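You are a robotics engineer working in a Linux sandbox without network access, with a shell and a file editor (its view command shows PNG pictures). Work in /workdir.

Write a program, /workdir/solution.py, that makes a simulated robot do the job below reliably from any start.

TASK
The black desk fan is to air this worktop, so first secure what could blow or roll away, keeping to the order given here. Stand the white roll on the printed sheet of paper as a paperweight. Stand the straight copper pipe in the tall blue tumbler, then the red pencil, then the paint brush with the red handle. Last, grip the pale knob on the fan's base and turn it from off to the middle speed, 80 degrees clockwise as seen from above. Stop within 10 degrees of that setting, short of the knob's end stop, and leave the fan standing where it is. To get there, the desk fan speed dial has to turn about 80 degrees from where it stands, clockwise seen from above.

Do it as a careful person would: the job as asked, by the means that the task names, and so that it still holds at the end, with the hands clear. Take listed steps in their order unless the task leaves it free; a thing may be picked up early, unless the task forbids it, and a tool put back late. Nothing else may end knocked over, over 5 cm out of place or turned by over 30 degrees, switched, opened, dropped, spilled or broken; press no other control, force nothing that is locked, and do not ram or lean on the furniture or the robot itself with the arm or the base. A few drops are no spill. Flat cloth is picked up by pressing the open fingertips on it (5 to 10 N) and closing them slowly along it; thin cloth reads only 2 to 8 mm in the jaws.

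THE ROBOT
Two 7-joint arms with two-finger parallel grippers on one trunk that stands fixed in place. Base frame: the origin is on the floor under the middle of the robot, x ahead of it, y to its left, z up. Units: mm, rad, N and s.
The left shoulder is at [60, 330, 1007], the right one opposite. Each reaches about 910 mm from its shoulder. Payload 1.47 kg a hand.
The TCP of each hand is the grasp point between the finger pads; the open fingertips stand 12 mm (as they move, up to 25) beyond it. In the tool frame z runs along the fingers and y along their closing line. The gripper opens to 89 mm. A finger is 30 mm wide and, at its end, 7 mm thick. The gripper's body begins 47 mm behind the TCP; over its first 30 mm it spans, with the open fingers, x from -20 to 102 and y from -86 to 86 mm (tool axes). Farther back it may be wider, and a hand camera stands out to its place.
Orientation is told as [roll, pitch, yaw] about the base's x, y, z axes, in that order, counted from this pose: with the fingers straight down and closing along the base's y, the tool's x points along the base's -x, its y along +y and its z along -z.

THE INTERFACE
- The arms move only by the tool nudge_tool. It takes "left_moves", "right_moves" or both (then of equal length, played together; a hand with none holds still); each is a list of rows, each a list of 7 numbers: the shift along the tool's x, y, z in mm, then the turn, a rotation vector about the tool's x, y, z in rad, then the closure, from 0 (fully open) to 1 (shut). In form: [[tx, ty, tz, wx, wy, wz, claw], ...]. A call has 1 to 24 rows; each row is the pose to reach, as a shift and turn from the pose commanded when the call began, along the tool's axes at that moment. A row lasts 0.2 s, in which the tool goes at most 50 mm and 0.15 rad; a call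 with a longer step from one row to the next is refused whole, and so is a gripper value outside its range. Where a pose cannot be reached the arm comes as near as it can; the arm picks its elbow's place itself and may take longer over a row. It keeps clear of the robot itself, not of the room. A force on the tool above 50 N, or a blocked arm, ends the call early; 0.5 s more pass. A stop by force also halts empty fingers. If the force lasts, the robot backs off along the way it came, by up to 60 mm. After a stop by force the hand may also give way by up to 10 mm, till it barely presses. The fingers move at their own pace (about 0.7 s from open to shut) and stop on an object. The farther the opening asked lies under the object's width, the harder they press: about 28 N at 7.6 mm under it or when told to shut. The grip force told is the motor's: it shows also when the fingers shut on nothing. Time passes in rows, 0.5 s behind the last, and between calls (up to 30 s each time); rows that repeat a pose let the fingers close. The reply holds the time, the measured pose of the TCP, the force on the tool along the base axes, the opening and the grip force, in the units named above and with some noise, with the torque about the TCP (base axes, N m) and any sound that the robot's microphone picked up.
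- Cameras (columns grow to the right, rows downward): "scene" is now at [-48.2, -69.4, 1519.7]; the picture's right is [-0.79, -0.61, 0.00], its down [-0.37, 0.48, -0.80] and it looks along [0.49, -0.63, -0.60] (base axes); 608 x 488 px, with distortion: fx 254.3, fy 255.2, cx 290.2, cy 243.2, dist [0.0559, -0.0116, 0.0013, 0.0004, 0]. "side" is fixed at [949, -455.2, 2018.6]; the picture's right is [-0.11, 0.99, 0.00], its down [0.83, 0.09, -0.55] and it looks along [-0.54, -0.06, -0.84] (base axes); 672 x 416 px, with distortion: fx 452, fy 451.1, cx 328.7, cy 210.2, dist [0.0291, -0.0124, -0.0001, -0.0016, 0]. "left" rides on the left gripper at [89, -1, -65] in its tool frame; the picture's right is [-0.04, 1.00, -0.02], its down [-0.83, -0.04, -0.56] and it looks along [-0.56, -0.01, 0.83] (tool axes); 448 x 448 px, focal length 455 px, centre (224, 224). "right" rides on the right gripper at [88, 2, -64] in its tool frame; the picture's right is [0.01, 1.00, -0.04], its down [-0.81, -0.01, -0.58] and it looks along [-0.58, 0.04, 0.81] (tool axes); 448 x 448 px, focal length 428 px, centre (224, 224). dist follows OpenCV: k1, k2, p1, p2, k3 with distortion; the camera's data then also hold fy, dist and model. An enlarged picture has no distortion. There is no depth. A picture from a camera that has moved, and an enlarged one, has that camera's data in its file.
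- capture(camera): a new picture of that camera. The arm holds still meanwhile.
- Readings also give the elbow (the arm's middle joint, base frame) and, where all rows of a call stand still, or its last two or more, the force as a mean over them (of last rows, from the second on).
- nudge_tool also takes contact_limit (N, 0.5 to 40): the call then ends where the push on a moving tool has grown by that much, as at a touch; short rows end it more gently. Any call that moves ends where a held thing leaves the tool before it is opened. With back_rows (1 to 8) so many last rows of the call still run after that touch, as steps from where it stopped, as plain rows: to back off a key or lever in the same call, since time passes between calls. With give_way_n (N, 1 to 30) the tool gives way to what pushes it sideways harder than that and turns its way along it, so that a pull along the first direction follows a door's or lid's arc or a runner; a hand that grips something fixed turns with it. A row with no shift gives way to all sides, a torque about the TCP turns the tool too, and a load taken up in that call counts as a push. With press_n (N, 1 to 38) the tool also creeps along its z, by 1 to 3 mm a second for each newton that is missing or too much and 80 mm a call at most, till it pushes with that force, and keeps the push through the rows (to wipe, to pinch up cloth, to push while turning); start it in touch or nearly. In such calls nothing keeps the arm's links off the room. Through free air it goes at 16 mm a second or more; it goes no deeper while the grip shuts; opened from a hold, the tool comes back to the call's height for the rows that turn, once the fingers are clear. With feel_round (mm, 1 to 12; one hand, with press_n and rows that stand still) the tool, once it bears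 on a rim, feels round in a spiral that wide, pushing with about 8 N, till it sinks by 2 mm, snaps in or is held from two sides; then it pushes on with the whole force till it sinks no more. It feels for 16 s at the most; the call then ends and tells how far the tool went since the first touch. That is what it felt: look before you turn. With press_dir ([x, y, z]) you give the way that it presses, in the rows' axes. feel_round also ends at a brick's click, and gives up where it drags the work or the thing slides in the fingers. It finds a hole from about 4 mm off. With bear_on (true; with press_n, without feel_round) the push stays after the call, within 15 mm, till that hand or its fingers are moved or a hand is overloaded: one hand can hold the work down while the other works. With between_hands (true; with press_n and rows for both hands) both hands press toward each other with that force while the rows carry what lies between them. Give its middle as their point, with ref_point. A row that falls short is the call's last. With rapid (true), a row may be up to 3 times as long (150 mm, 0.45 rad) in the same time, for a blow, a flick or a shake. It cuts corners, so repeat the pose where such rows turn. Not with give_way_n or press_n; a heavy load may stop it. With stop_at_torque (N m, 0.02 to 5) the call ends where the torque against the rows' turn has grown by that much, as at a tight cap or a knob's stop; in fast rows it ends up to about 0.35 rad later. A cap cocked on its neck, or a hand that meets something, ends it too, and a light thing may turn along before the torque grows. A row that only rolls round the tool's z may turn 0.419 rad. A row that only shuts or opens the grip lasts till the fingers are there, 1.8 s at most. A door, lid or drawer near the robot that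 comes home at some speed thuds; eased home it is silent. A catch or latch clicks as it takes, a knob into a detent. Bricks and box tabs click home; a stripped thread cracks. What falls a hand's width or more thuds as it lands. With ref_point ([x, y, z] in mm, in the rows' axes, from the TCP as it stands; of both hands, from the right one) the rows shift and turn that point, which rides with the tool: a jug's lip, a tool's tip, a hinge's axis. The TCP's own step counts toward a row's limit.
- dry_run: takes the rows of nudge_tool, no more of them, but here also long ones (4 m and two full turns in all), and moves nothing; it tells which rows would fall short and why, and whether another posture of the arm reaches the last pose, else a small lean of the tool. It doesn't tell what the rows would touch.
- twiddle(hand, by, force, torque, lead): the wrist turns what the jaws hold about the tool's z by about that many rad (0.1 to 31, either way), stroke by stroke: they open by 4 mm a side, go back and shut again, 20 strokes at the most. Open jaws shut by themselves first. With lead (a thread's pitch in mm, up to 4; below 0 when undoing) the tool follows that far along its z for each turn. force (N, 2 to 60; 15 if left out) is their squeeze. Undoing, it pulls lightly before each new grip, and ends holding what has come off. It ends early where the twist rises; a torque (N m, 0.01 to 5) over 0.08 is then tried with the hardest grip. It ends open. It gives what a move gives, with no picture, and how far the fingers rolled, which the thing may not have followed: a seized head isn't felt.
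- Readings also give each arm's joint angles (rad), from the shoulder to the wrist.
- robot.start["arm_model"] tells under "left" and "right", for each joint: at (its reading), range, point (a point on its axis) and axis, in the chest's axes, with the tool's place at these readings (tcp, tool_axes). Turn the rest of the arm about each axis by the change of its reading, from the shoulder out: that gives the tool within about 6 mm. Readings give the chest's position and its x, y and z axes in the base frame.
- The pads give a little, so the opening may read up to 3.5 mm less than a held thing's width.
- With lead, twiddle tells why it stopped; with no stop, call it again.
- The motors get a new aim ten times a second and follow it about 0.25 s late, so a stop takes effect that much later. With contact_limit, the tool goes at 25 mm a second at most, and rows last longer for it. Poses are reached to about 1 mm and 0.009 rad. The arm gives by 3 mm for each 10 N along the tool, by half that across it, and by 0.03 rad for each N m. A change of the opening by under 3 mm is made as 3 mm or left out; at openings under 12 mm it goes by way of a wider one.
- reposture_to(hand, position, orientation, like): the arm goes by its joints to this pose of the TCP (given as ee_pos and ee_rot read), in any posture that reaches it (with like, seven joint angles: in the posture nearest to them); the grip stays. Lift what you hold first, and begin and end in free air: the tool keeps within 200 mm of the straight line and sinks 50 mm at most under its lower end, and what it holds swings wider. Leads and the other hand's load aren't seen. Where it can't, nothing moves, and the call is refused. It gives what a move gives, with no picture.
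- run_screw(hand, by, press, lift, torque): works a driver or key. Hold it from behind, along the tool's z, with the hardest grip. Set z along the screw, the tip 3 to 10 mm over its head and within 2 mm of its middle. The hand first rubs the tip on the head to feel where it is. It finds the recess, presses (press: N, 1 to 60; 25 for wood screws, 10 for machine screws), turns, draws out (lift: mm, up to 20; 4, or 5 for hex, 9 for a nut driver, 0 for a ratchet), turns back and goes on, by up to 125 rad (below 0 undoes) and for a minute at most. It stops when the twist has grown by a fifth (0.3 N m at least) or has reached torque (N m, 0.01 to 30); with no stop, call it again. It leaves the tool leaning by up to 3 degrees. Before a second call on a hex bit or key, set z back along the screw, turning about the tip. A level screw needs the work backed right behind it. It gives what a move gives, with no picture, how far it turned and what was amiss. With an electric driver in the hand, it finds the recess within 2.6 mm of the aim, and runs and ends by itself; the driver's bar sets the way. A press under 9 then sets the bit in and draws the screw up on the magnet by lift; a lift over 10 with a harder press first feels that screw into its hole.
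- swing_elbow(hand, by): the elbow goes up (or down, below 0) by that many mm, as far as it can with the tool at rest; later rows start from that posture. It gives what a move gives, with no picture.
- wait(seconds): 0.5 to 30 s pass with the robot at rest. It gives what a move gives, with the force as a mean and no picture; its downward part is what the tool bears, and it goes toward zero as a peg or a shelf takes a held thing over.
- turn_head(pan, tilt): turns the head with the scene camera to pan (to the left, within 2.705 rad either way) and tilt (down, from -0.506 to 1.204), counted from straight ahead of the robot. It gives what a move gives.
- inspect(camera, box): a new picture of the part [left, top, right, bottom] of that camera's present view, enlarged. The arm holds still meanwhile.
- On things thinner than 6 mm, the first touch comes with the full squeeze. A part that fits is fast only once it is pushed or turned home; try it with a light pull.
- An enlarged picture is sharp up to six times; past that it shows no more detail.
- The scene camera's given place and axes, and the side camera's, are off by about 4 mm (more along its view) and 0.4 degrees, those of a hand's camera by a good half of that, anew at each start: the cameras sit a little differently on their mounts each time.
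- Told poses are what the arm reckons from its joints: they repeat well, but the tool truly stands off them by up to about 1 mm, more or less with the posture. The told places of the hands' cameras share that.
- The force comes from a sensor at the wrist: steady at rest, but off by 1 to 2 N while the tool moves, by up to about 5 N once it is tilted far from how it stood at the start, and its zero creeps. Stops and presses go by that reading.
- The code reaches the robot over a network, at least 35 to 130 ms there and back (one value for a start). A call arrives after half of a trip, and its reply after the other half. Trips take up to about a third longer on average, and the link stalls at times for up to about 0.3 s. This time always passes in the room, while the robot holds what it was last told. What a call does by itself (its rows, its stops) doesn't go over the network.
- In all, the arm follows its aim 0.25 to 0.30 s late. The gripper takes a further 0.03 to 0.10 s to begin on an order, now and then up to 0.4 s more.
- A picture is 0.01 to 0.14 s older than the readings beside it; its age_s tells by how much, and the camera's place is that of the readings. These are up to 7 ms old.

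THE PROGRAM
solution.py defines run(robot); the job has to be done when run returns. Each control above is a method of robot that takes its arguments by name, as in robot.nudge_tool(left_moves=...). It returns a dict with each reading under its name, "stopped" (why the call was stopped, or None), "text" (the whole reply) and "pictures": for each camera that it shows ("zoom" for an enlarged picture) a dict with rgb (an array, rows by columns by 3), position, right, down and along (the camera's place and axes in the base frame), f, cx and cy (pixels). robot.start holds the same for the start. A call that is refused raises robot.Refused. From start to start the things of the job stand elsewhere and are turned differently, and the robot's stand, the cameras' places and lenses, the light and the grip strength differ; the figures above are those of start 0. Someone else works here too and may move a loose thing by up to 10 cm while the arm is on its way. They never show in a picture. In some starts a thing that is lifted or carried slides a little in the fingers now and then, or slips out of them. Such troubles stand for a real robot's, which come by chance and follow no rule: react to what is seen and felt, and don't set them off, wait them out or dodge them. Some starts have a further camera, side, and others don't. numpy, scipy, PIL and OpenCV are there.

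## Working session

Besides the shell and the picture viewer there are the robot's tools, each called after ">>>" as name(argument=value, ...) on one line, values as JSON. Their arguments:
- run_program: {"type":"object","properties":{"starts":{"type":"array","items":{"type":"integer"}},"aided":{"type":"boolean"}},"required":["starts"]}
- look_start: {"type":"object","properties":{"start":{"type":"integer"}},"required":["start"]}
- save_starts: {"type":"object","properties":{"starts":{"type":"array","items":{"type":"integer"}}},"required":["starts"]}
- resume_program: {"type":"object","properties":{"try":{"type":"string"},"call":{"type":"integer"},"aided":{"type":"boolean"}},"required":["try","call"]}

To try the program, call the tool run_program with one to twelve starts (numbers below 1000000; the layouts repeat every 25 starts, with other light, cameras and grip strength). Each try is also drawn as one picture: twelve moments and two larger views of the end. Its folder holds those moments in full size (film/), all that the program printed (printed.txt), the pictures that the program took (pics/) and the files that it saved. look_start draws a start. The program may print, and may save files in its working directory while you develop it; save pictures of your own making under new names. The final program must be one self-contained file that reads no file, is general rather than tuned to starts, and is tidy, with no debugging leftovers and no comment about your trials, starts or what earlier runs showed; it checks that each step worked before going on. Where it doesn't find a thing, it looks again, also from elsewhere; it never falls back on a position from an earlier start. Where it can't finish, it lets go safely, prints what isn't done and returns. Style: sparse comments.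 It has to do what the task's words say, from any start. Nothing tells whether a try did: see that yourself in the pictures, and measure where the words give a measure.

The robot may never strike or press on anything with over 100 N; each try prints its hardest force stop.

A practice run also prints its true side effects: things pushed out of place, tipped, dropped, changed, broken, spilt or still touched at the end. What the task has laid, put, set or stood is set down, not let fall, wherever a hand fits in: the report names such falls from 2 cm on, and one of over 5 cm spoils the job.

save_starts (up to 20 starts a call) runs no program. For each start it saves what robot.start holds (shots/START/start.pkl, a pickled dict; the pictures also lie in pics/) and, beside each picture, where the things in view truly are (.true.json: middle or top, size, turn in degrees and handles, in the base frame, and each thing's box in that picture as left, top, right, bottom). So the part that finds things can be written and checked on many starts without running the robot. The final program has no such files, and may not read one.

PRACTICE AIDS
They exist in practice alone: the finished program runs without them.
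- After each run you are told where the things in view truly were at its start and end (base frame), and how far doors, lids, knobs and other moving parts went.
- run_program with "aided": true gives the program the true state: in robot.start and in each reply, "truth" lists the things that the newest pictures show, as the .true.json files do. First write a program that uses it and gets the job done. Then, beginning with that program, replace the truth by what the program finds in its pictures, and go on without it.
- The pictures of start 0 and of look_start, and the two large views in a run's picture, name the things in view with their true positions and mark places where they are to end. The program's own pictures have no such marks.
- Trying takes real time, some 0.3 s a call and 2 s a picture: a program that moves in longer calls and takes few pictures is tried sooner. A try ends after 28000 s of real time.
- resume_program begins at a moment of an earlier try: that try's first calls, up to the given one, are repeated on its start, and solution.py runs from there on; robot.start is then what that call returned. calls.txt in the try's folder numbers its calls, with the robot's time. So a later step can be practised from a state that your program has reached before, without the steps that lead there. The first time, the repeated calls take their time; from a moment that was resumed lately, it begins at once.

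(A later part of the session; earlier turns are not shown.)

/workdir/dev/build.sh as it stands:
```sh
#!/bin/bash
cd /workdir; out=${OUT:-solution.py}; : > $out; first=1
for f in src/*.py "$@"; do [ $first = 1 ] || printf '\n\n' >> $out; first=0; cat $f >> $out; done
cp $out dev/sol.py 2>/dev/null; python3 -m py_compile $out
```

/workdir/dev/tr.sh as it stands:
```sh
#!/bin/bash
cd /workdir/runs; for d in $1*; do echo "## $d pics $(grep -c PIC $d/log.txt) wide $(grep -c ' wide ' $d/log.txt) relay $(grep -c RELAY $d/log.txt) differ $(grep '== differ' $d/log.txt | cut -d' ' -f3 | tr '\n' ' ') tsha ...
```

>>> run_program(starts=[532,536,537,538,539,540,541,542,543,544,545,546])

```text
start 532: the program ran to its end; ended at 615 s after 402 calls; force stops 0; side effects: none; picture: runs/056_start532/film.png
truly, at the start (base frame, mm): masking film roll middle [338.0, 817.0, 1025.0], turned -165.0 degrees; delivery note middle [594.0, 597.0, 976.0], its own corners [[456.0, 610.0, 975.0], [535.0, 471.0, 975.0], [732.0, 583.0, 976.0], [653.0, 722.0, 975.0]], 100% lying open; copper pipe offcut middle [103.0, 581.0, 983.0], turned 145.0 degrees; tall tumbler middle [230.0, 441.0, 1072.0], turned -116.0 degrees; carpenters pencil middle [401.0, 395.0, 979.0], turned 46.0 degrees; paint brush middle [402.0, 741.0, 984.0], turned -135.0 degrees; desk fan speed dial middle [668.0, 153.0, 1026.0], turned to 0.0 degrees (shut 0.0, open 120.0)
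truly, at the end (base frame, mm): masking film roll middle [594.0, 598.0, 1025.0], turned 165.0 degrees; delivery note middle [594.0, 597.0, 976.0], its own corners [[456.0, 610.0, 975.0], [535.0, 471.0, 975.0], [732.0, 583.0, 976.0], [653.0, 722.0, 975.0]], 100% lying open; copper pipe offcut middle [213.0, 441.0, 1044.0], turned -149.0 degrees; tall tumbler middle [230.0, 441.0, 1072.0], turned -116.0 degrees; carpenters pencil middle [226.0, 421.0, 1046.0], turned -2.0 degrees; paint brush middle [225.0, 444.0, 1098.0], turned -157.0 degrees; desk fan speed dial middle [669.0, 153.0, 1026.0], turned to 81.3 degrees (shut 0.0, open 120.0)
truly, parts that move: desk fan speed dial turns from 0 (shut) to 120 (open) degrees: 0 at the start, 0 to 81.3 on the way, 81.3 at the end; desk fan vanes turns from 0 (shut) to 180 (open) degrees: 0 at the start, 0 to 54509.8 on the way, 54509.8 at the end; shallow glass cupboard door turns from 0 (shut) to 100 (open) degrees: 0 at the start, 0 to 0 on the way, 0 at the end

start 536: the program ran to its end; ended at 675 s after 437 calls; force stops 0; side effects: none; picture: runs/056_start536/film.png
truly, at the start (base frame, mm): masking film roll middle [814.0, 394.0, 969.0], turned 17.0 degrees; delivery note middle [807.0, 38.0, 922.0], its own corners [[725.0, 141.0, 921.0], [683.0, -5.0, 921.0], [890.0, -64.0, 922.0], [932.0, 82.0, 921.0]], 100% lying open; copper pipe offcut middle [512.0, 296.0, 929.0], turned 49.0 degrees; tall tumbler middle [489.0, 6.0, 1014.0], turned 34.0 degrees; carpenters pencil middle [484.0, 100.0, 925.0], turned 4.0 degrees; paint brush middle [813.0, 277.0, 930.0], turned -168.0 degrees; desk fan speed dial middle [574.0, -238.0, 970.0], turned to 0.0 degrees (shut 0.0, open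 120.0); desk fan vanes middle [600.0, -253.0, 1193.0], turned to 0.0 degrees (shut 0.0, open 180.0)
truly, at the end (base frame, mm): masking film roll middle [808.0, 38.0, 970.0], turned -71.0 degrees; delivery note middle [807.0, 39.0, 921.0], its own corners [[725.0, 141.0, 921.0], [683.0, -5.0, 921.0], [890.0, -64.0, 922.0], [932.0, 82.0, 921.0]], 100% lying open; copper pipe offcut middle [481.0, -10.0, 987.0], turned -126.0 degrees; tall tumbler middle [489.0, 6.0, 1014.0], turned 34.0 degrees; carpenters pencil middle [510.0, 20.0, 990.0], turned 35.0 degrees; paint brush middle [484.0, 2.0, 1038.0], turned -114.0 degrees; desk fan speed dial middle [574.0, -238.0, 970.0], turned to 79.1 degrees (shut 0.0, open 120.0)
truly, parts that move: desk fan speed dial turns from 0 (shut) to 120 (open) degrees: 0 at the start, 0 to 79.1 on the way, 79.1 at the end; desk fan vanes turns from 0 (shut) to 180 (open) degrees: 0 at the start, 0 to 178511 on the way, 178511 at the end; shallow glass cupboard door turns from 0 (shut) to 100 (open) degrees: 0 at the start, 0 to 0 on the way, 0 at the end; outer curved door turns from 0 (shut) to 80 (open) degrees: 0 at the start, 0 to 0 on the way, 0 at the end

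start 537: the program ran to its end; ended at 752 s after 470 calls; force stops 0; side effects: none; picture: runs/056_start537/film.png
truly, at the start (base frame, mm): masking film roll middle [673.0, 822.0, 900.0], turned -172.0 degrees; delivery note middle [742.0, 478.0, 855.0], its own corners [[665.0, 571.0, 855.0], [628.0, 436.0, 855.0], [819.0, 384.0, 855.0], [855.0, 519.0, 855.0]], 100% lying open; copper pipe offcut middle [522.0, 657.0, 861.0], turned 44.0 degrees; tall tumbler middle [536.0, 536.0, 939.0], turned -132.0 degrees; carpenters pencil middle [445.0, 558.0, 858.0], turned -84.0 degrees; paint brush middle [772.0, 711.0, 862.0], turned -6.0 degrees; desk fan speed dial middle [552.0, 138.0, 899.0], turned to 0.0 degrees (shut 0.0, open 120.0); desk fan vanes middle [569.0, 159.0, 1104.0], turned to 0.0 degrees (shut 0.0, open 180.0); desk fan middle [593.0, 190.0, 1042.0], turned -39.0 degrees
truly, at the end (base frame, mm): masking film roll middle [741.0, 478.0, 900.0], turned -173.0 degrees; delivery note middle [742.0, 478.0, 855.0], its own corners [[665.0, 571.0, 855.0], [628.0, 436.0, 855.0], [819.0, 385.0, 855.0], [855.0, 519.0, 855.0]], 100% lying open; copper pipe offcut middle [549.0, 548.0, 915.0], turned 80.0 degrees; tall tumbler middle [537.0, 539.0, 939.0], turned -136.0 degrees; carpenters pencil middle [513.0, 546.0, 917.0], turned -18.0 degrees; paint brush middle [532.0, 533.0, 962.0], turned 1.0 degrees; desk fan speed dial middle [553.0, 137.0, 899.0], turned to 84.2 degrees (shut 0.0, open 120.0)
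truly, parts that move: desk fan speed dial turns from 0 (shut) to 120 (open) degrees: 0 at the start, 0 to 84.2 on the way, 84.2 at the end; desk fan vanes turns from 0 (shut) to 180 (open) degrees: 0 at the start, 0 to 179635 on the way, 179635 at the end; shallow glass cupboard door turns from 0 (shut) to 100 (open) degrees: 19 at the start, 19 to 19 on the way, 19 at the end; shallow china cupboard door turns from 0 (shut) to 100 (open) degrees: 0 at the start, 0 to 0 on the way, 0 at the end; outer curved door turns from 0 (shut) to 80 (open) degrees: 0 at the start, 0 to 0 on the way, 0 at the end

start 538: the program ran to its end; ended at 649 s after 444 calls; force stops 0; side effects: none; picture: runs/056_start538/film.png
truly, at the start (base frame, mm): masking film roll middle [759.0, -814.0, 956.0], turned 93.0 degrees; delivery note middle [373.0, -838.0, 908.0], its own corners [[482.0, -771.0, 907.0], [346.0, -713.0, 907.0], [264.0, -906.0, 908.0], [400.0, -964.0, 908.0]], 100% lying open; copper pipe offcut middle [708.0, -661.0, 915.0], turned 88.0 degrees; tall tumbler middle [416.0, -661.0, 997.0], turned 36.0 degrees; carpenters pencil middle [617.0, -624.0, 911.0], turned -55.0 degrees; paint brush middle [640.0, -909.0, 916.0], turned -99.0 degrees; desk fan speed dial middle [45.0, -569.0, 955.0], turned to 0.0 degrees (shut 0.0, open 120.0); desk fan vanes middle [55.0, -595.0, 1172.0], turned to 0.0 degrees (shut 0.0, open 180.0); desk fan middle [71.0, -634.0, 1107.0], turned -159.0 degrees
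truly, at the end (base frame, mm): masking film roll middle [374.0, -838.0, 957.0], turned 29.0 degrees; delivery note middle [373.0, -838.0, 908.0], its own corners [[483.0, -771.0, 907.0], [346.0, -713.0, 907.0], [264.0, -906.0, 908.0], [400.0, -964.0, 908.0]], 100% lying open; copper pipe offcut middle [422.0, -656.0, 971.0], turned 33.0 degrees; tall tumbler middle [416.0, -661.0, 997.0], turned 36.0 degrees; carpenters pencil middle [400.0, -662.0, 970.0], turned -91.0 degrees; paint brush middle [414.0, -664.0, 1020.0], turned 108.0 degrees; desk fan speed dial middle [45.0, -569.0, 955.0], turned to 80.0 degrees (shut 0.0, open 120.0)
truly, parts that move: desk fan speed dial turns from 0 (shut) to 120 (open) degrees: 0 at the start, 0 to 80 on the way, 80 at the end; desk fan vanes turns from 0 (shut) to 180 (open) degrees: 0 at the start, 0 to 172540 on the way, 172540 at the end; outer curved door turns from 0 (shut) to 80 (open) degrees: 0 at the start, 0 to 0 on the way, 0 at the end; shallow glass cupboard door turns from 0 (shut) to 100 (open) degrees: 18.1 at the start, 18.1 to 18.1 on the way, 18.1 at the end

start 539: the program ran to its end; ended at 626 s after 401 calls; force stops 0; side effects: none; picture: runs/056_start539/film.png
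truly, at the start (base frame, mm): masking film roll middle [810.0, 182.0, 977.0], turned 90.0 degrees; delivery note middle [827.0, -141.0, 927.0], its own corners [[757.0, -27.0, 927.0], [697.0, -168.0, 927.0], [896.0, -254.0, 928.0], [957.0, -114.0, 927.0]], 100% lying open; copper pipe offcut middle [644.0, 107.0, 935.0], turned 66.0 degrees; tall tumbler middle [615.0, -250.0, 1020.0], turned -158.0 degrees; carpenters pencil middle [490.0, 124.0, 931.0], turned -66.0 degrees; paint brush middle [820.0, 87.0, 936.0], turned 177.0 degrees; desk fan speed dial middle [545.0, -444.0, 976.0], turned to 0.0 degrees (shut 0.0, open 120.0); desk fan vanes middle [575.0, -443.0, 1201.0], turned to 0.0 degrees (shut 0.0, open 180.0)
truly, at the end (base frame, mm): masking film roll middle [803.0, -130.0, 977.0], turned 30.0 degrees; delivery note middle [827.0, -141.0, 927.0], its own corners [[758.0, -27.0, 927.0], [697.0, -168.0, 927.0], [896.0, -254.0, 928.0], [957.0, -114.0, 927.0]], 100% lying open; copper pipe offcut middle [624.0, -264.0, 994.0], turned 117.0 degrees; tall tumbler middle [615.0, -250.0, 1020.0], turned -158.0 degrees; carpenters pencil middle [592.0, -239.0, 996.0], turned 158.0 degrees; paint brush middle [621.0, -253.0, 1045.0], turned -54.0 degrees; desk fan speed dial middle [545.0, -444.0, 976.0], turned to 80.0 degrees (shut 0.0, open 120.0)
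truly, parts that move: desk fan speed dial turns from 0 (shut) to 120 (open) degrees: 0 at the start, 0 to 80 on the way, 80 at the end; desk fan vanes turns from 0 (shut) to 180 (open) degrees: 0 at the start, 0 to 87184.6 on the way, 87184.6 at the end; shallow glass cupboard door turns from 0 (shut) to 100 (open) degrees: 0 at the start, 0 to 0 on the way, 0 at the end

start 540: the program ran to its end; ended at 500 s after 334 calls; force stops 0; side effects: none; picture: runs/056_start540/film.png
truly, at the start (base frame, mm): masking film roll middle [775.0, -594.0, 958.0], turned 151.0 degrees; delivery note middle [510.0, -827.0, 910.0], its own corners [[537.0, -701.0, 910.0], [401.0, -759.0, 910.0], [483.0, -952.0, 910.0], [619.0, -894.0, 910.0]], 100% lying open; copper pipe offcut middle [581.0, -333.0, 917.0], turned 11.0 degrees; tall tumbler middle [458.0, -541.0, 1000.0], turned -65.0 degrees; carpenters pencil middle [374.0, -595.0, 913.0], turned -54.0 degrees; paint brush middle [607.0, -645.0, 918.0], turned -29.0 degrees; desk fan speed dial middle [155.0, -823.0, 957.0], turned to 0.0 degrees (shut 0.0, open 120.0)
truly, at the end (base frame, mm): masking film roll middle [511.0, -825.0, 958.0], turned 2.0 degrees; delivery note middle [510.0, -827.0, 910.0], its own corners [[537.0, -701.0, 910.0], [401.0, -759.0, 910.0], [483.0, -952.0, 910.0], [619.0, -894.0, 910.0]], 100% lying open; copper pipe offcut middle [460.0, -558.0, 974.0], turned 61.0 degrees; tall tumbler middle [458.0, -541.0, 1000.0], turned -65.0 degrees; carpenters pencil middle [461.0, -545.0, 971.0], turned 16.0 degrees; paint brush middle [458.0, -544.0, 1023.0], turned -99.0 degrees; desk fan speed dial middle [156.0, -823.0, 957.0], turned to 79.4 degrees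 (shut 0.0, open 120.0)
truly, parts that move: desk fan speed dial turns from 0 (shut) to 120 (open) degrees: 0 at the start, 0 to 79.4 on the way, 79.4 at the end; desk fan vanes turns from 0 (shut) to 180 (open) degrees: 0 at the start, 0 to 88534.5 on the way, 88534.5 at the end; shallow glass cupboard door turns from 0 (shut) to 100 (open) degrees: 18.1 at the start, 18.1 to 18.1 on the way, 18.1 at the end

start 541: the program ran to its end; ended at 706 s after 462 calls; force stops 0; side effects: none; picture: runs/056_start541/film.png
truly, at the start (base frame, mm): masking film roll middle [401.0, 848.0, 1003.0], turned -130.0 degrees; delivery note middle [631.0, 554.0, 954.0], its own corners [[498.0, 573.0, 954.0], [568.0, 434.0, 954.0], [765.0, 534.0, 955.0], [695.0, 673.0, 954.0]], 100% lying open; copper pipe offcut middle [364.0, 461.0, 962.0], turned -5.0 degrees; tall tumbler middle [528.0, 309.0, 1049.0], turned -66.0 degrees; carpenters pencil middle [285.0, 379.0, 958.0], turned 165.0 degrees; paint brush middle [463.0, 766.0, 963.0], turned 56.0 degrees; desk fan speed dial middle [642.0, 178.0, 1004.0], turned to 0.0 degrees (shut 0.0, open 120.0)
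truly, at the end (base frame, mm): masking film roll middle [632.0, 553.0, 1004.0], turned 79.0 degrees; delivery note middle [631.0, 554.0, 954.0], its own corners [[498.0, 573.0, 954.0], [568.0, 434.0, 954.0], [765.0, 534.0, 955.0], [695.0, 673.0, 954.0]], 100% lying open; copper pipe offcut middle [536.0, 326.0, 1022.0], turned -110.0 degrees; tall tumbler middle [528.0, 309.0, 1049.0], turned -66.0 degrees; carpenters pencil middle [513.0, 310.0, 1020.0], turned -99.0 degrees; paint brush middle [529.0, 311.0, 1073.0], turned 102.0 degrees; desk fan speed dial middle [643.0, 177.0, 1004.0], turned to 83.2 degrees (shut 0.0, open 120.0)
truly, parts that move: desk fan speed dial turns from 0 (shut) to 120 (open) degrees: 0 at the start, 0 to 83.3 on the way, 83.2 at the end; desk fan vanes turns from 0 (shut) to 180 (open) degrees: 0 at the start, 0 to 186475 on the way, 186475 at the end; shallow glass cupboard door turns from 0 (shut) to 100 (open) degrees: 0 at the start, 0 to 0 on the way, 0 at the end

start 542: the program ran to its end; ended at 593 s after 395 calls; force stops 0; side effects: none; picture: runs/056_start542/film.png
truly, at the start (base frame, mm): masking film roll middle [546.0, 822.0, 1010.0], turned -51.0 degrees; delivery note middle [739.0, 513.0, 958.0], its own corners [[608.0, 545.0, 958.0], [666.0, 400.0, 958.0], [871.0, 482.0, 959.0], [813.0, 627.0, 958.0]], 100% lying open; copper pipe offcut middle [402.0, 548.0, 966.0], turned 9.0 degrees; tall tumbler middle [444.0, 445.0, 1053.0], turned 126.0 degrees; carpenters pencil middle [561.0, 374.0, 962.0], turned -127.0 degrees; paint brush middle [569.0, 672.0, 967.0], turned -138.0 degrees; desk fan speed dial middle [740.0, 98.0, 1008.0], turned to 0.0 degrees (shut 0.0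, open 120.0); drink shaker lid middle [313.0, 831.0, 1162.0], turned -138.0 degrees; drink shaker middle [313.0, 831.0, 1044.0], turned -138.0 degrees
truly, at the end (base frame, mm): masking film roll middle [740.0, 513.0, 1010.0], turned -82.0 degrees; delivery note middle [740.0, 513.0, 958.0], its own corners [[608.0, 544.0, 958.0], [666.0, 400.0, 958.0], [871.0, 482.0, 959.0], [813.0, 627.0, 958.0]], 100% lying open; copper pipe offcut middle [448.0, 436.0, 1025.0], turned 88.0 degrees; tall tumbler middle [444.0, 445.0, 1053.0], turned 126.0 degrees; carpenters pencil middle [429.0, 430.0, 1028.0], turned -79.0 degrees; paint brush middle [444.0, 443.0, 1077.0], turned -80.0 degrees; desk fan speed dial middle [741.0, 98.0, 1008.0], turned to 81.3 degrees (shut 0.0, open 120.0)
truly, parts that move: desk fan speed dial turns from 0 (shut) to 120 (open) degrees: 0 at the start, 0 to 81.4 on the way, 81.3 at the end; desk fan vanes turns from 0 (shut) to 180 (open) degrees: 0 at the start, 0 to 57274.6 on the way, 57274.6 at the end; shallow glass cupboard door turns from 0 (shut) to 100 (open) degrees: 0 at the start, 0 to 0 on the way, 0 at the end

start 543: the program ran to its end; ended at 443 s after 293 calls; force stops 0; side effects: none; picture: runs/056_start543/film.png
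truly, at the start (base frame, mm): masking film roll middle [155.0, 915.0, 876.0], turned -159.0 degrees; delivery note middle [460.0, 955.0, 829.0], its own corners [[361.0, 889.0, 829.0], [489.0, 840.0, 829.0], [558.0, 1022.0, 829.0], [430.0, 1070.0, 829.0]], 100% lying open; copper pipe offcut middle [362.0, 666.0, 836.0], turned 167.0 degrees; tall tumbler middle [534.0, 656.0, 912.0], turned 73.0 degrees; carpenters pencil middle [262.0, 784.0, 832.0], turned -8.0 degrees; paint brush middle [256.0, 940.0, 837.0], turned -91.0 degrees; desk fan speed dial middle [736.0, 702.0, 873.0], turned to 0.0 degrees (shut 0.0, open 120.0)
truly, at the end (base frame, mm): masking film roll middle [460.0, 956.0, 876.0], turned 112.0 degrees; delivery note middle [460.0, 955.0, 829.0], its own corners [[361.0, 888.0, 829.0], [489.0, 840.0, 829.0], [558.0, 1022.0, 829.0], [430.0, 1070.0, 829.0]], 100% lying open; copper pipe offcut middle [543.0, 653.0, 888.0], turned -154.0 degrees; tall tumbler middle [534.0, 656.0, 912.0], turned 73.0 degrees; carpenters pencil middle [523.0, 675.0, 891.0], turned 110.0 degrees; paint brush middle [526.0, 652.0, 935.0], turned 18.0 degrees; desk fan speed dial middle [737.0, 702.0, 873.0], turned to 80.3 degrees (shut 0.0, open 120.0)
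truly, parts that move: desk fan speed dial turns from 0 (shut) to 120 (open) degrees: 0 at the start, 0 to 80.3 on the way, 80.3 at the end; desk fan vanes turns from 0 (shut) to 180 (open) degrees: 0 at the start, 0 to 101455 on the way, 101455 at the end; shallow glass cupboard door turns from 0 (shut) to 100 (open) degrees: 0 at the start, 0 to 0 on the way, 0 at the end; shallow china cupboard door turns from 0 (shut) to 100 (open) degrees: 0 at the start, 0 to 0 on the way, 0 at the end

start 544: the program ran to its end; ended at 741 s after 457 calls; force stops 0; side effects: none; picture: runs/056_start544/film.png
truly, at the start (base frame, mm): masking film roll middle [819.0, 207.0, 900.0], turned 81.0 degrees; delivery note middle [789.0, -135.0, 854.0], its own corners [[718.0, -36.0, 854.0], [672.0, -168.0, 854.0], [860.0, -234.0, 854.0], [907.0, -102.0, 854.0]], 100% lying open; copper pipe offcut middle [578.0, 63.0, 860.0], turned 153.0 degrees; tall tumbler middle [621.0, -21.0, 939.0], turned -86.0 degrees; carpenters pencil middle [459.0, -76.0, 857.0], turned -95.0 degrees; paint brush middle [779.0, 106.0, 861.0], turned -12.0 degrees; desk fan speed dial middle [548.0, -467.0, 898.0], turned to 0.0 degrees (shut 0.0, open 120.0); desk fan vanes middle [571.0, -452.0, 1105.0], turned to 0.0 degrees (shut 0.0, open 180.0); desk fan middle [604.0, -430.0, 1043.0], turned -57.0 degrees
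truly, at the end (base frame, mm): masking film roll middle [764.0, -127.0, 901.0], turned 170.0 degrees; delivery note middle [789.0, -135.0, 854.0], its own corners [[719.0, -35.0, 854.0], [672.0, -168.0, 854.0], [860.0, -235.0, 854.0], [907.0, -102.0, 854.0]], 100% lying open; copper pipe offcut middle [623.0, -13.0, 914.0], turned -176.0 degrees; tall tumbler middle [621.0, -21.0, 939.0], turned -86.0 degrees; carpenters pencil middle [637.0, -23.0, 913.0], turned -91.0 degrees; paint brush middle [611.0, -29.0, 962.0], turned 11.0 degrees; desk fan speed dial middle [548.0, -466.0, 898.0], turned to 80.8 degrees (shut 0.0, open 120.0)
truly, parts that move: desk fan speed dial turns from 0 (shut) to 120 (open) degrees: 0 at the start, 0 to 80.8 on the way, 80.8 at the end; desk fan vanes turns from 0 (shut) to 180 (open) degrees: 0 at the start, 0 to 49213.5 on the way, 49213.5 at the end; shallow glass cupboard door turns from 0 (shut) to 100 (open) degrees: 0 at the start, 0 to 0 on the way, 0 at the end; shallow china cupboard door turns from 0 (shut) to 100 (open) degrees: 18.2 at the start, 18.2 to 18.2 on the way, 18.2 at the end

start 545: the program ran to its end; ended at 623 s after 380 calls; force stops 0; side effects: none; picture: runs/056_start545/film.png
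truly, at the start (base frame, mm): masking film roll middle [548.0, 810.0, 1015.0], turned -127.0 degrees; delivery note middle [756.0, 493.0, 962.0], its own corners [[622.0, 523.0, 962.0], [683.0, 377.0, 962.0], [889.0, 463.0, 962.0], [829.0, 609.0, 962.0]], 100% lying open; copper pipe offcut middle [243.0, 563.0, 970.0], turned 111.0 degrees; tall tumbler middle [578.0, 237.0, 1058.0], turned -103.0 degrees; carpenters pencil middle [401.0, 364.0, 966.0], turned -173.0 degrees; paint brush middle [505.0, 666.0, 971.0], turned 130.0 degrees; desk fan speed dial middle [757.0, 64.0, 1012.0], turned to 0.0 degrees (shut 0.0, open 120.0)
truly, at the end (base frame, mm): masking film roll middle [758.0, 494.0, 1015.0], turned 172.0 degrees; delivery note middle [756.0, 493.0, 962.0], its own corners [[622.0, 522.0, 962.0], [683.0, 377.0, 962.0], [890.0, 464.0, 962.0], [828.0, 610.0, 962.0]], 100% lying open; copper pipe offcut middle [601.0, 238.0, 1030.0], turned -173.0 degrees; tall tumbler middle [578.0, 237.0, 1058.0], turned -103.0 degrees; carpenters pencil middle [593.0, 218.0, 1033.0], turned -153.0 degrees; paint brush middle [583.0, 235.0, 1083.0], turned 1.0 degrees; desk fan speed dial middle [756.0, 64.0, 1012.0], turned to 79.3 degrees (shut 0.0, open 120.0)
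truly, parts that move: desk fan speed dial turns from 0 (shut) to 120 (open) degrees: 0 at the start, 0 to 79.3 on the way, 79.3 at the end; desk fan vanes turns from 0 (shut) to 180 (open) degrees: 0 at the start, 0 to 249728 on the way, 249728 at the end; shallow glass cupboard door turns from 0 (shut) to 100 (open) degrees: 0 at the start, 0 to 0 on the way, 0 at the end

start 546: the program ran to its end; ended at 674 s after 437 calls; force stops 0; side effects: none; picture: runs/056_start546/film.png
truly, at the start (base frame, mm): masking film roll middle [560.0, 845.0, 1021.0], turned 54.0 degrees; delivery note middle [727.0, 516.0, 969.0], its own corners [[591.0, 541.0, 969.0], [657.0, 396.0, 969.0], [862.0, 490.0, 969.0], [796.0, 635.0, 969.0]], 100% lying open; copper pipe offcut middle [237.0, 602.0, 977.0], turned 153.0 degrees; tall tumbler middle [512.0, 240.0, 1066.0], turned 144.0 degrees; carpenters pencil middle [367.0, 448.0, 973.0], turned 153.0 degrees; paint brush middle [492.0, 625.0, 978.0], turned -127.0 degrees; desk fan speed dial middle [793.0, 72.0, 1020.0], turned to 0.0 degrees (shut 0.0, open 120.0); drink shaker lid middle [263.0, 712.0, 1170.0], turned -154.0 degrees; drink shaker middle [263.0, 712.0, 1054.0], turned -154.0 degrees
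truly, at the end (base frame, mm): masking film roll middle [728.0, 514.0, 1021.0], turned -66.0 degrees; delivery note middle [727.0, 516.0, 969.0], its own corners [[591.0, 540.0, 969.0], [658.0, 396.0, 969.0], [862.0, 491.0, 969.0], [796.0, 635.0, 969.0]], 100% lying open; copper pipe offcut middle [528.0, 230.0, 1038.0], turned 153.0 degrees; tall tumbler middle [512.0, 240.0, 1066.0], turned 144.0 degrees; carpenters pencil middle [528.0, 246.0, 1040.0], turned -21.0 degrees; paint brush middle [511.0, 239.0, 1090.0], turned 0.0 degrees; desk fan speed dial middle [796.0, 71.0, 1020.0], turned to 82.2 degrees (shut 0.0, open 120.0)
truly, parts that move: desk fan speed dial turns from 0 (shut) to 120 (open) degrees: 0 at the start, 0 to 82.2 on the way, 82.2 at the end; desk fan vanes turns from 0 (shut) to 180 (open) degrees: 0 at the start, 0 to 400573 on the way, 400573 at the end; shallow glass cupboard door turns from 0 (shut) to 100 (open) degrees: 0 at the start, 0 to 0 on the way, 0 at the end
```

```bash
cd /workdir && dev/tr.sh 056 | cut -c1-150
```

```text
## 056_start532 pics 55 wide 3 relay 0 differ 0.88 0.62 0.63  tshare 1.0 1.0 1.0 
## 056_start536 pics 51 wide 0 relay 0 differ 1.37 0.3 0.64  tshare 1.0 0.98 1.0 
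## 056_start537 pics 52 wide 0 relay 1 differ 0.78 0.42 0.73  tshare 1.0 1.0 0.79 
## 056_start538 pics 58 wide 0 relay 3 differ 0.94 0.52 0.7  tshare 1.0 1.0 1.0 
312:   NOWAY the arm took another posture than planned
338:TROUBLE Trouble the jaws did not close on the brush as they should 
## 056_start539 pics 54 wide 0 relay 0 differ 1.03 0.48 0.83  tshare 1.0 1.0 1.0 
345:TROUBLE Trouble the jaws did not close on the brush as they should 
## 056_start540 pics 47 wide 0 relay 0 differ 1.19 0.57 0.77  tshare 1.0 1.0 1.0 
## 056_start541 pics 63 wide 1 relay 0 differ 1.2 0.71 0.99  tshare 1.0 1.0 1.0 
149:TROUBLE Trouble the roll is no longer where it was seen 
## 056_start542 pics 49 wide 0 relay 0 differ 0.96 0.42 0.74  tshare 1.0 1.0 1.0 
## 056_start543 pics 44 wide 0 relay 0 differ 0.92 0.37 0.42  tshare 1.0 1.0 1.0 
## 056_start544 pics 55 wide 0 relay 2 differ 0.91 0.4 0.66  tshare 1.0 1.0 1.0 
363:TROUBLE Trouble the arm was stopped: stopped (left hand): the held thing left the tool; the commanded pose is now the measured one 
## 056_start545 pics 50 wide 0 relay 0 differ 1.44 0.36 0.82  tshare 1.0 1.0 1.0 
## 056_start546 pics 52 wide 0 relay 0 differ 0.77 0.45 0.68  tshare 1.0 1.0 1.0 
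```

```bash
cd /workdir && dev/build.sh && wc solution.py && awk 'length>120' solution.py | wc -l && grep -n "#" solution.py | head -80 && python -c "import ast;ast.parse(open('solution.py').read())" && grep -n "print(\|open(\|imwrite\|truth" solution.py
```

```text
 1907 10497 87853 solution.py
0
39:# ---------------------------------------------------------------- geometry
131:# ---------------------------------------------------------------- the robot's body
133:# Balls (link, x, y, z, radius) round the upright right arm, from its shoulder; the left is its mirror image.
239:# ---------------------------------------------------------------- what is known of the worktop
428:# ---------------------------------------------------------------- moving an arm
432:# Clearances go in fives: links from the room, hand from things, hand over the worktop, arm from itself, from the rest.
817:# ---------------------------------------------------------------- depth from pairs of pictures
847:# ---------------------------------------------------------------- finding things in pictures
995:    # The top of a fallen roll points away from where it stood, or else much as it did before.
1165:# ---------------------------------------------------------------- choosing grips and places
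1173:# Where along a rod it may be gripped and how wide it is there, as shares of its size, and the cost.
1176:# From the surest grips to those for tight or far spots: skew and lean in degrees, the jaws' play, how short they stop.
1180:# How far off the tumbler's axis a rod's lower end is put, as a share of its width, and its outward lean in degrees.
1439:# ---------------------------------------------------------------- looking for things
1441:# The camera's distance, and its elevations in degrees from the best to the worst.
1622:# ---------------------------------------------------------------- handling things
1640:        # Open fingers are shorter, so they touch down lower than they close.
1679:            # It has not touched down, so its foot has swung into line with the fingers.
1759:        # The tumbler may have been moved, so the rod is put aside well clear of it.
1796:# ---------------------------------------------------------------- the job
287:    def footprint(self):
1326:            places += [other.pose for other in laid if world.spare(other.footprint(), [thing.name]).min() > room]
1898:            print(f"Stopped because {trouble}. Not done: {', '.join(title for title, _ in steps)}.")
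1903:                print(f"The {arm.side} arm is not drawn back, because {trouble}.")
```

```bash
cd /workdir; ls; wc -l src/*
```

```text
__pycache__
dev
pics
runs
shots
solution.py
src
start0
  128 src/a_geometry.py
  106 src/b_body.py
  187 src/c_world.py
  387 src/d_motion.py
   28 src/e_stereo.py
  316 src/f_vision.py
  272 src/g_plan.py
  181 src/h_look.py
  286 src/i_job.py
 1891 total
```

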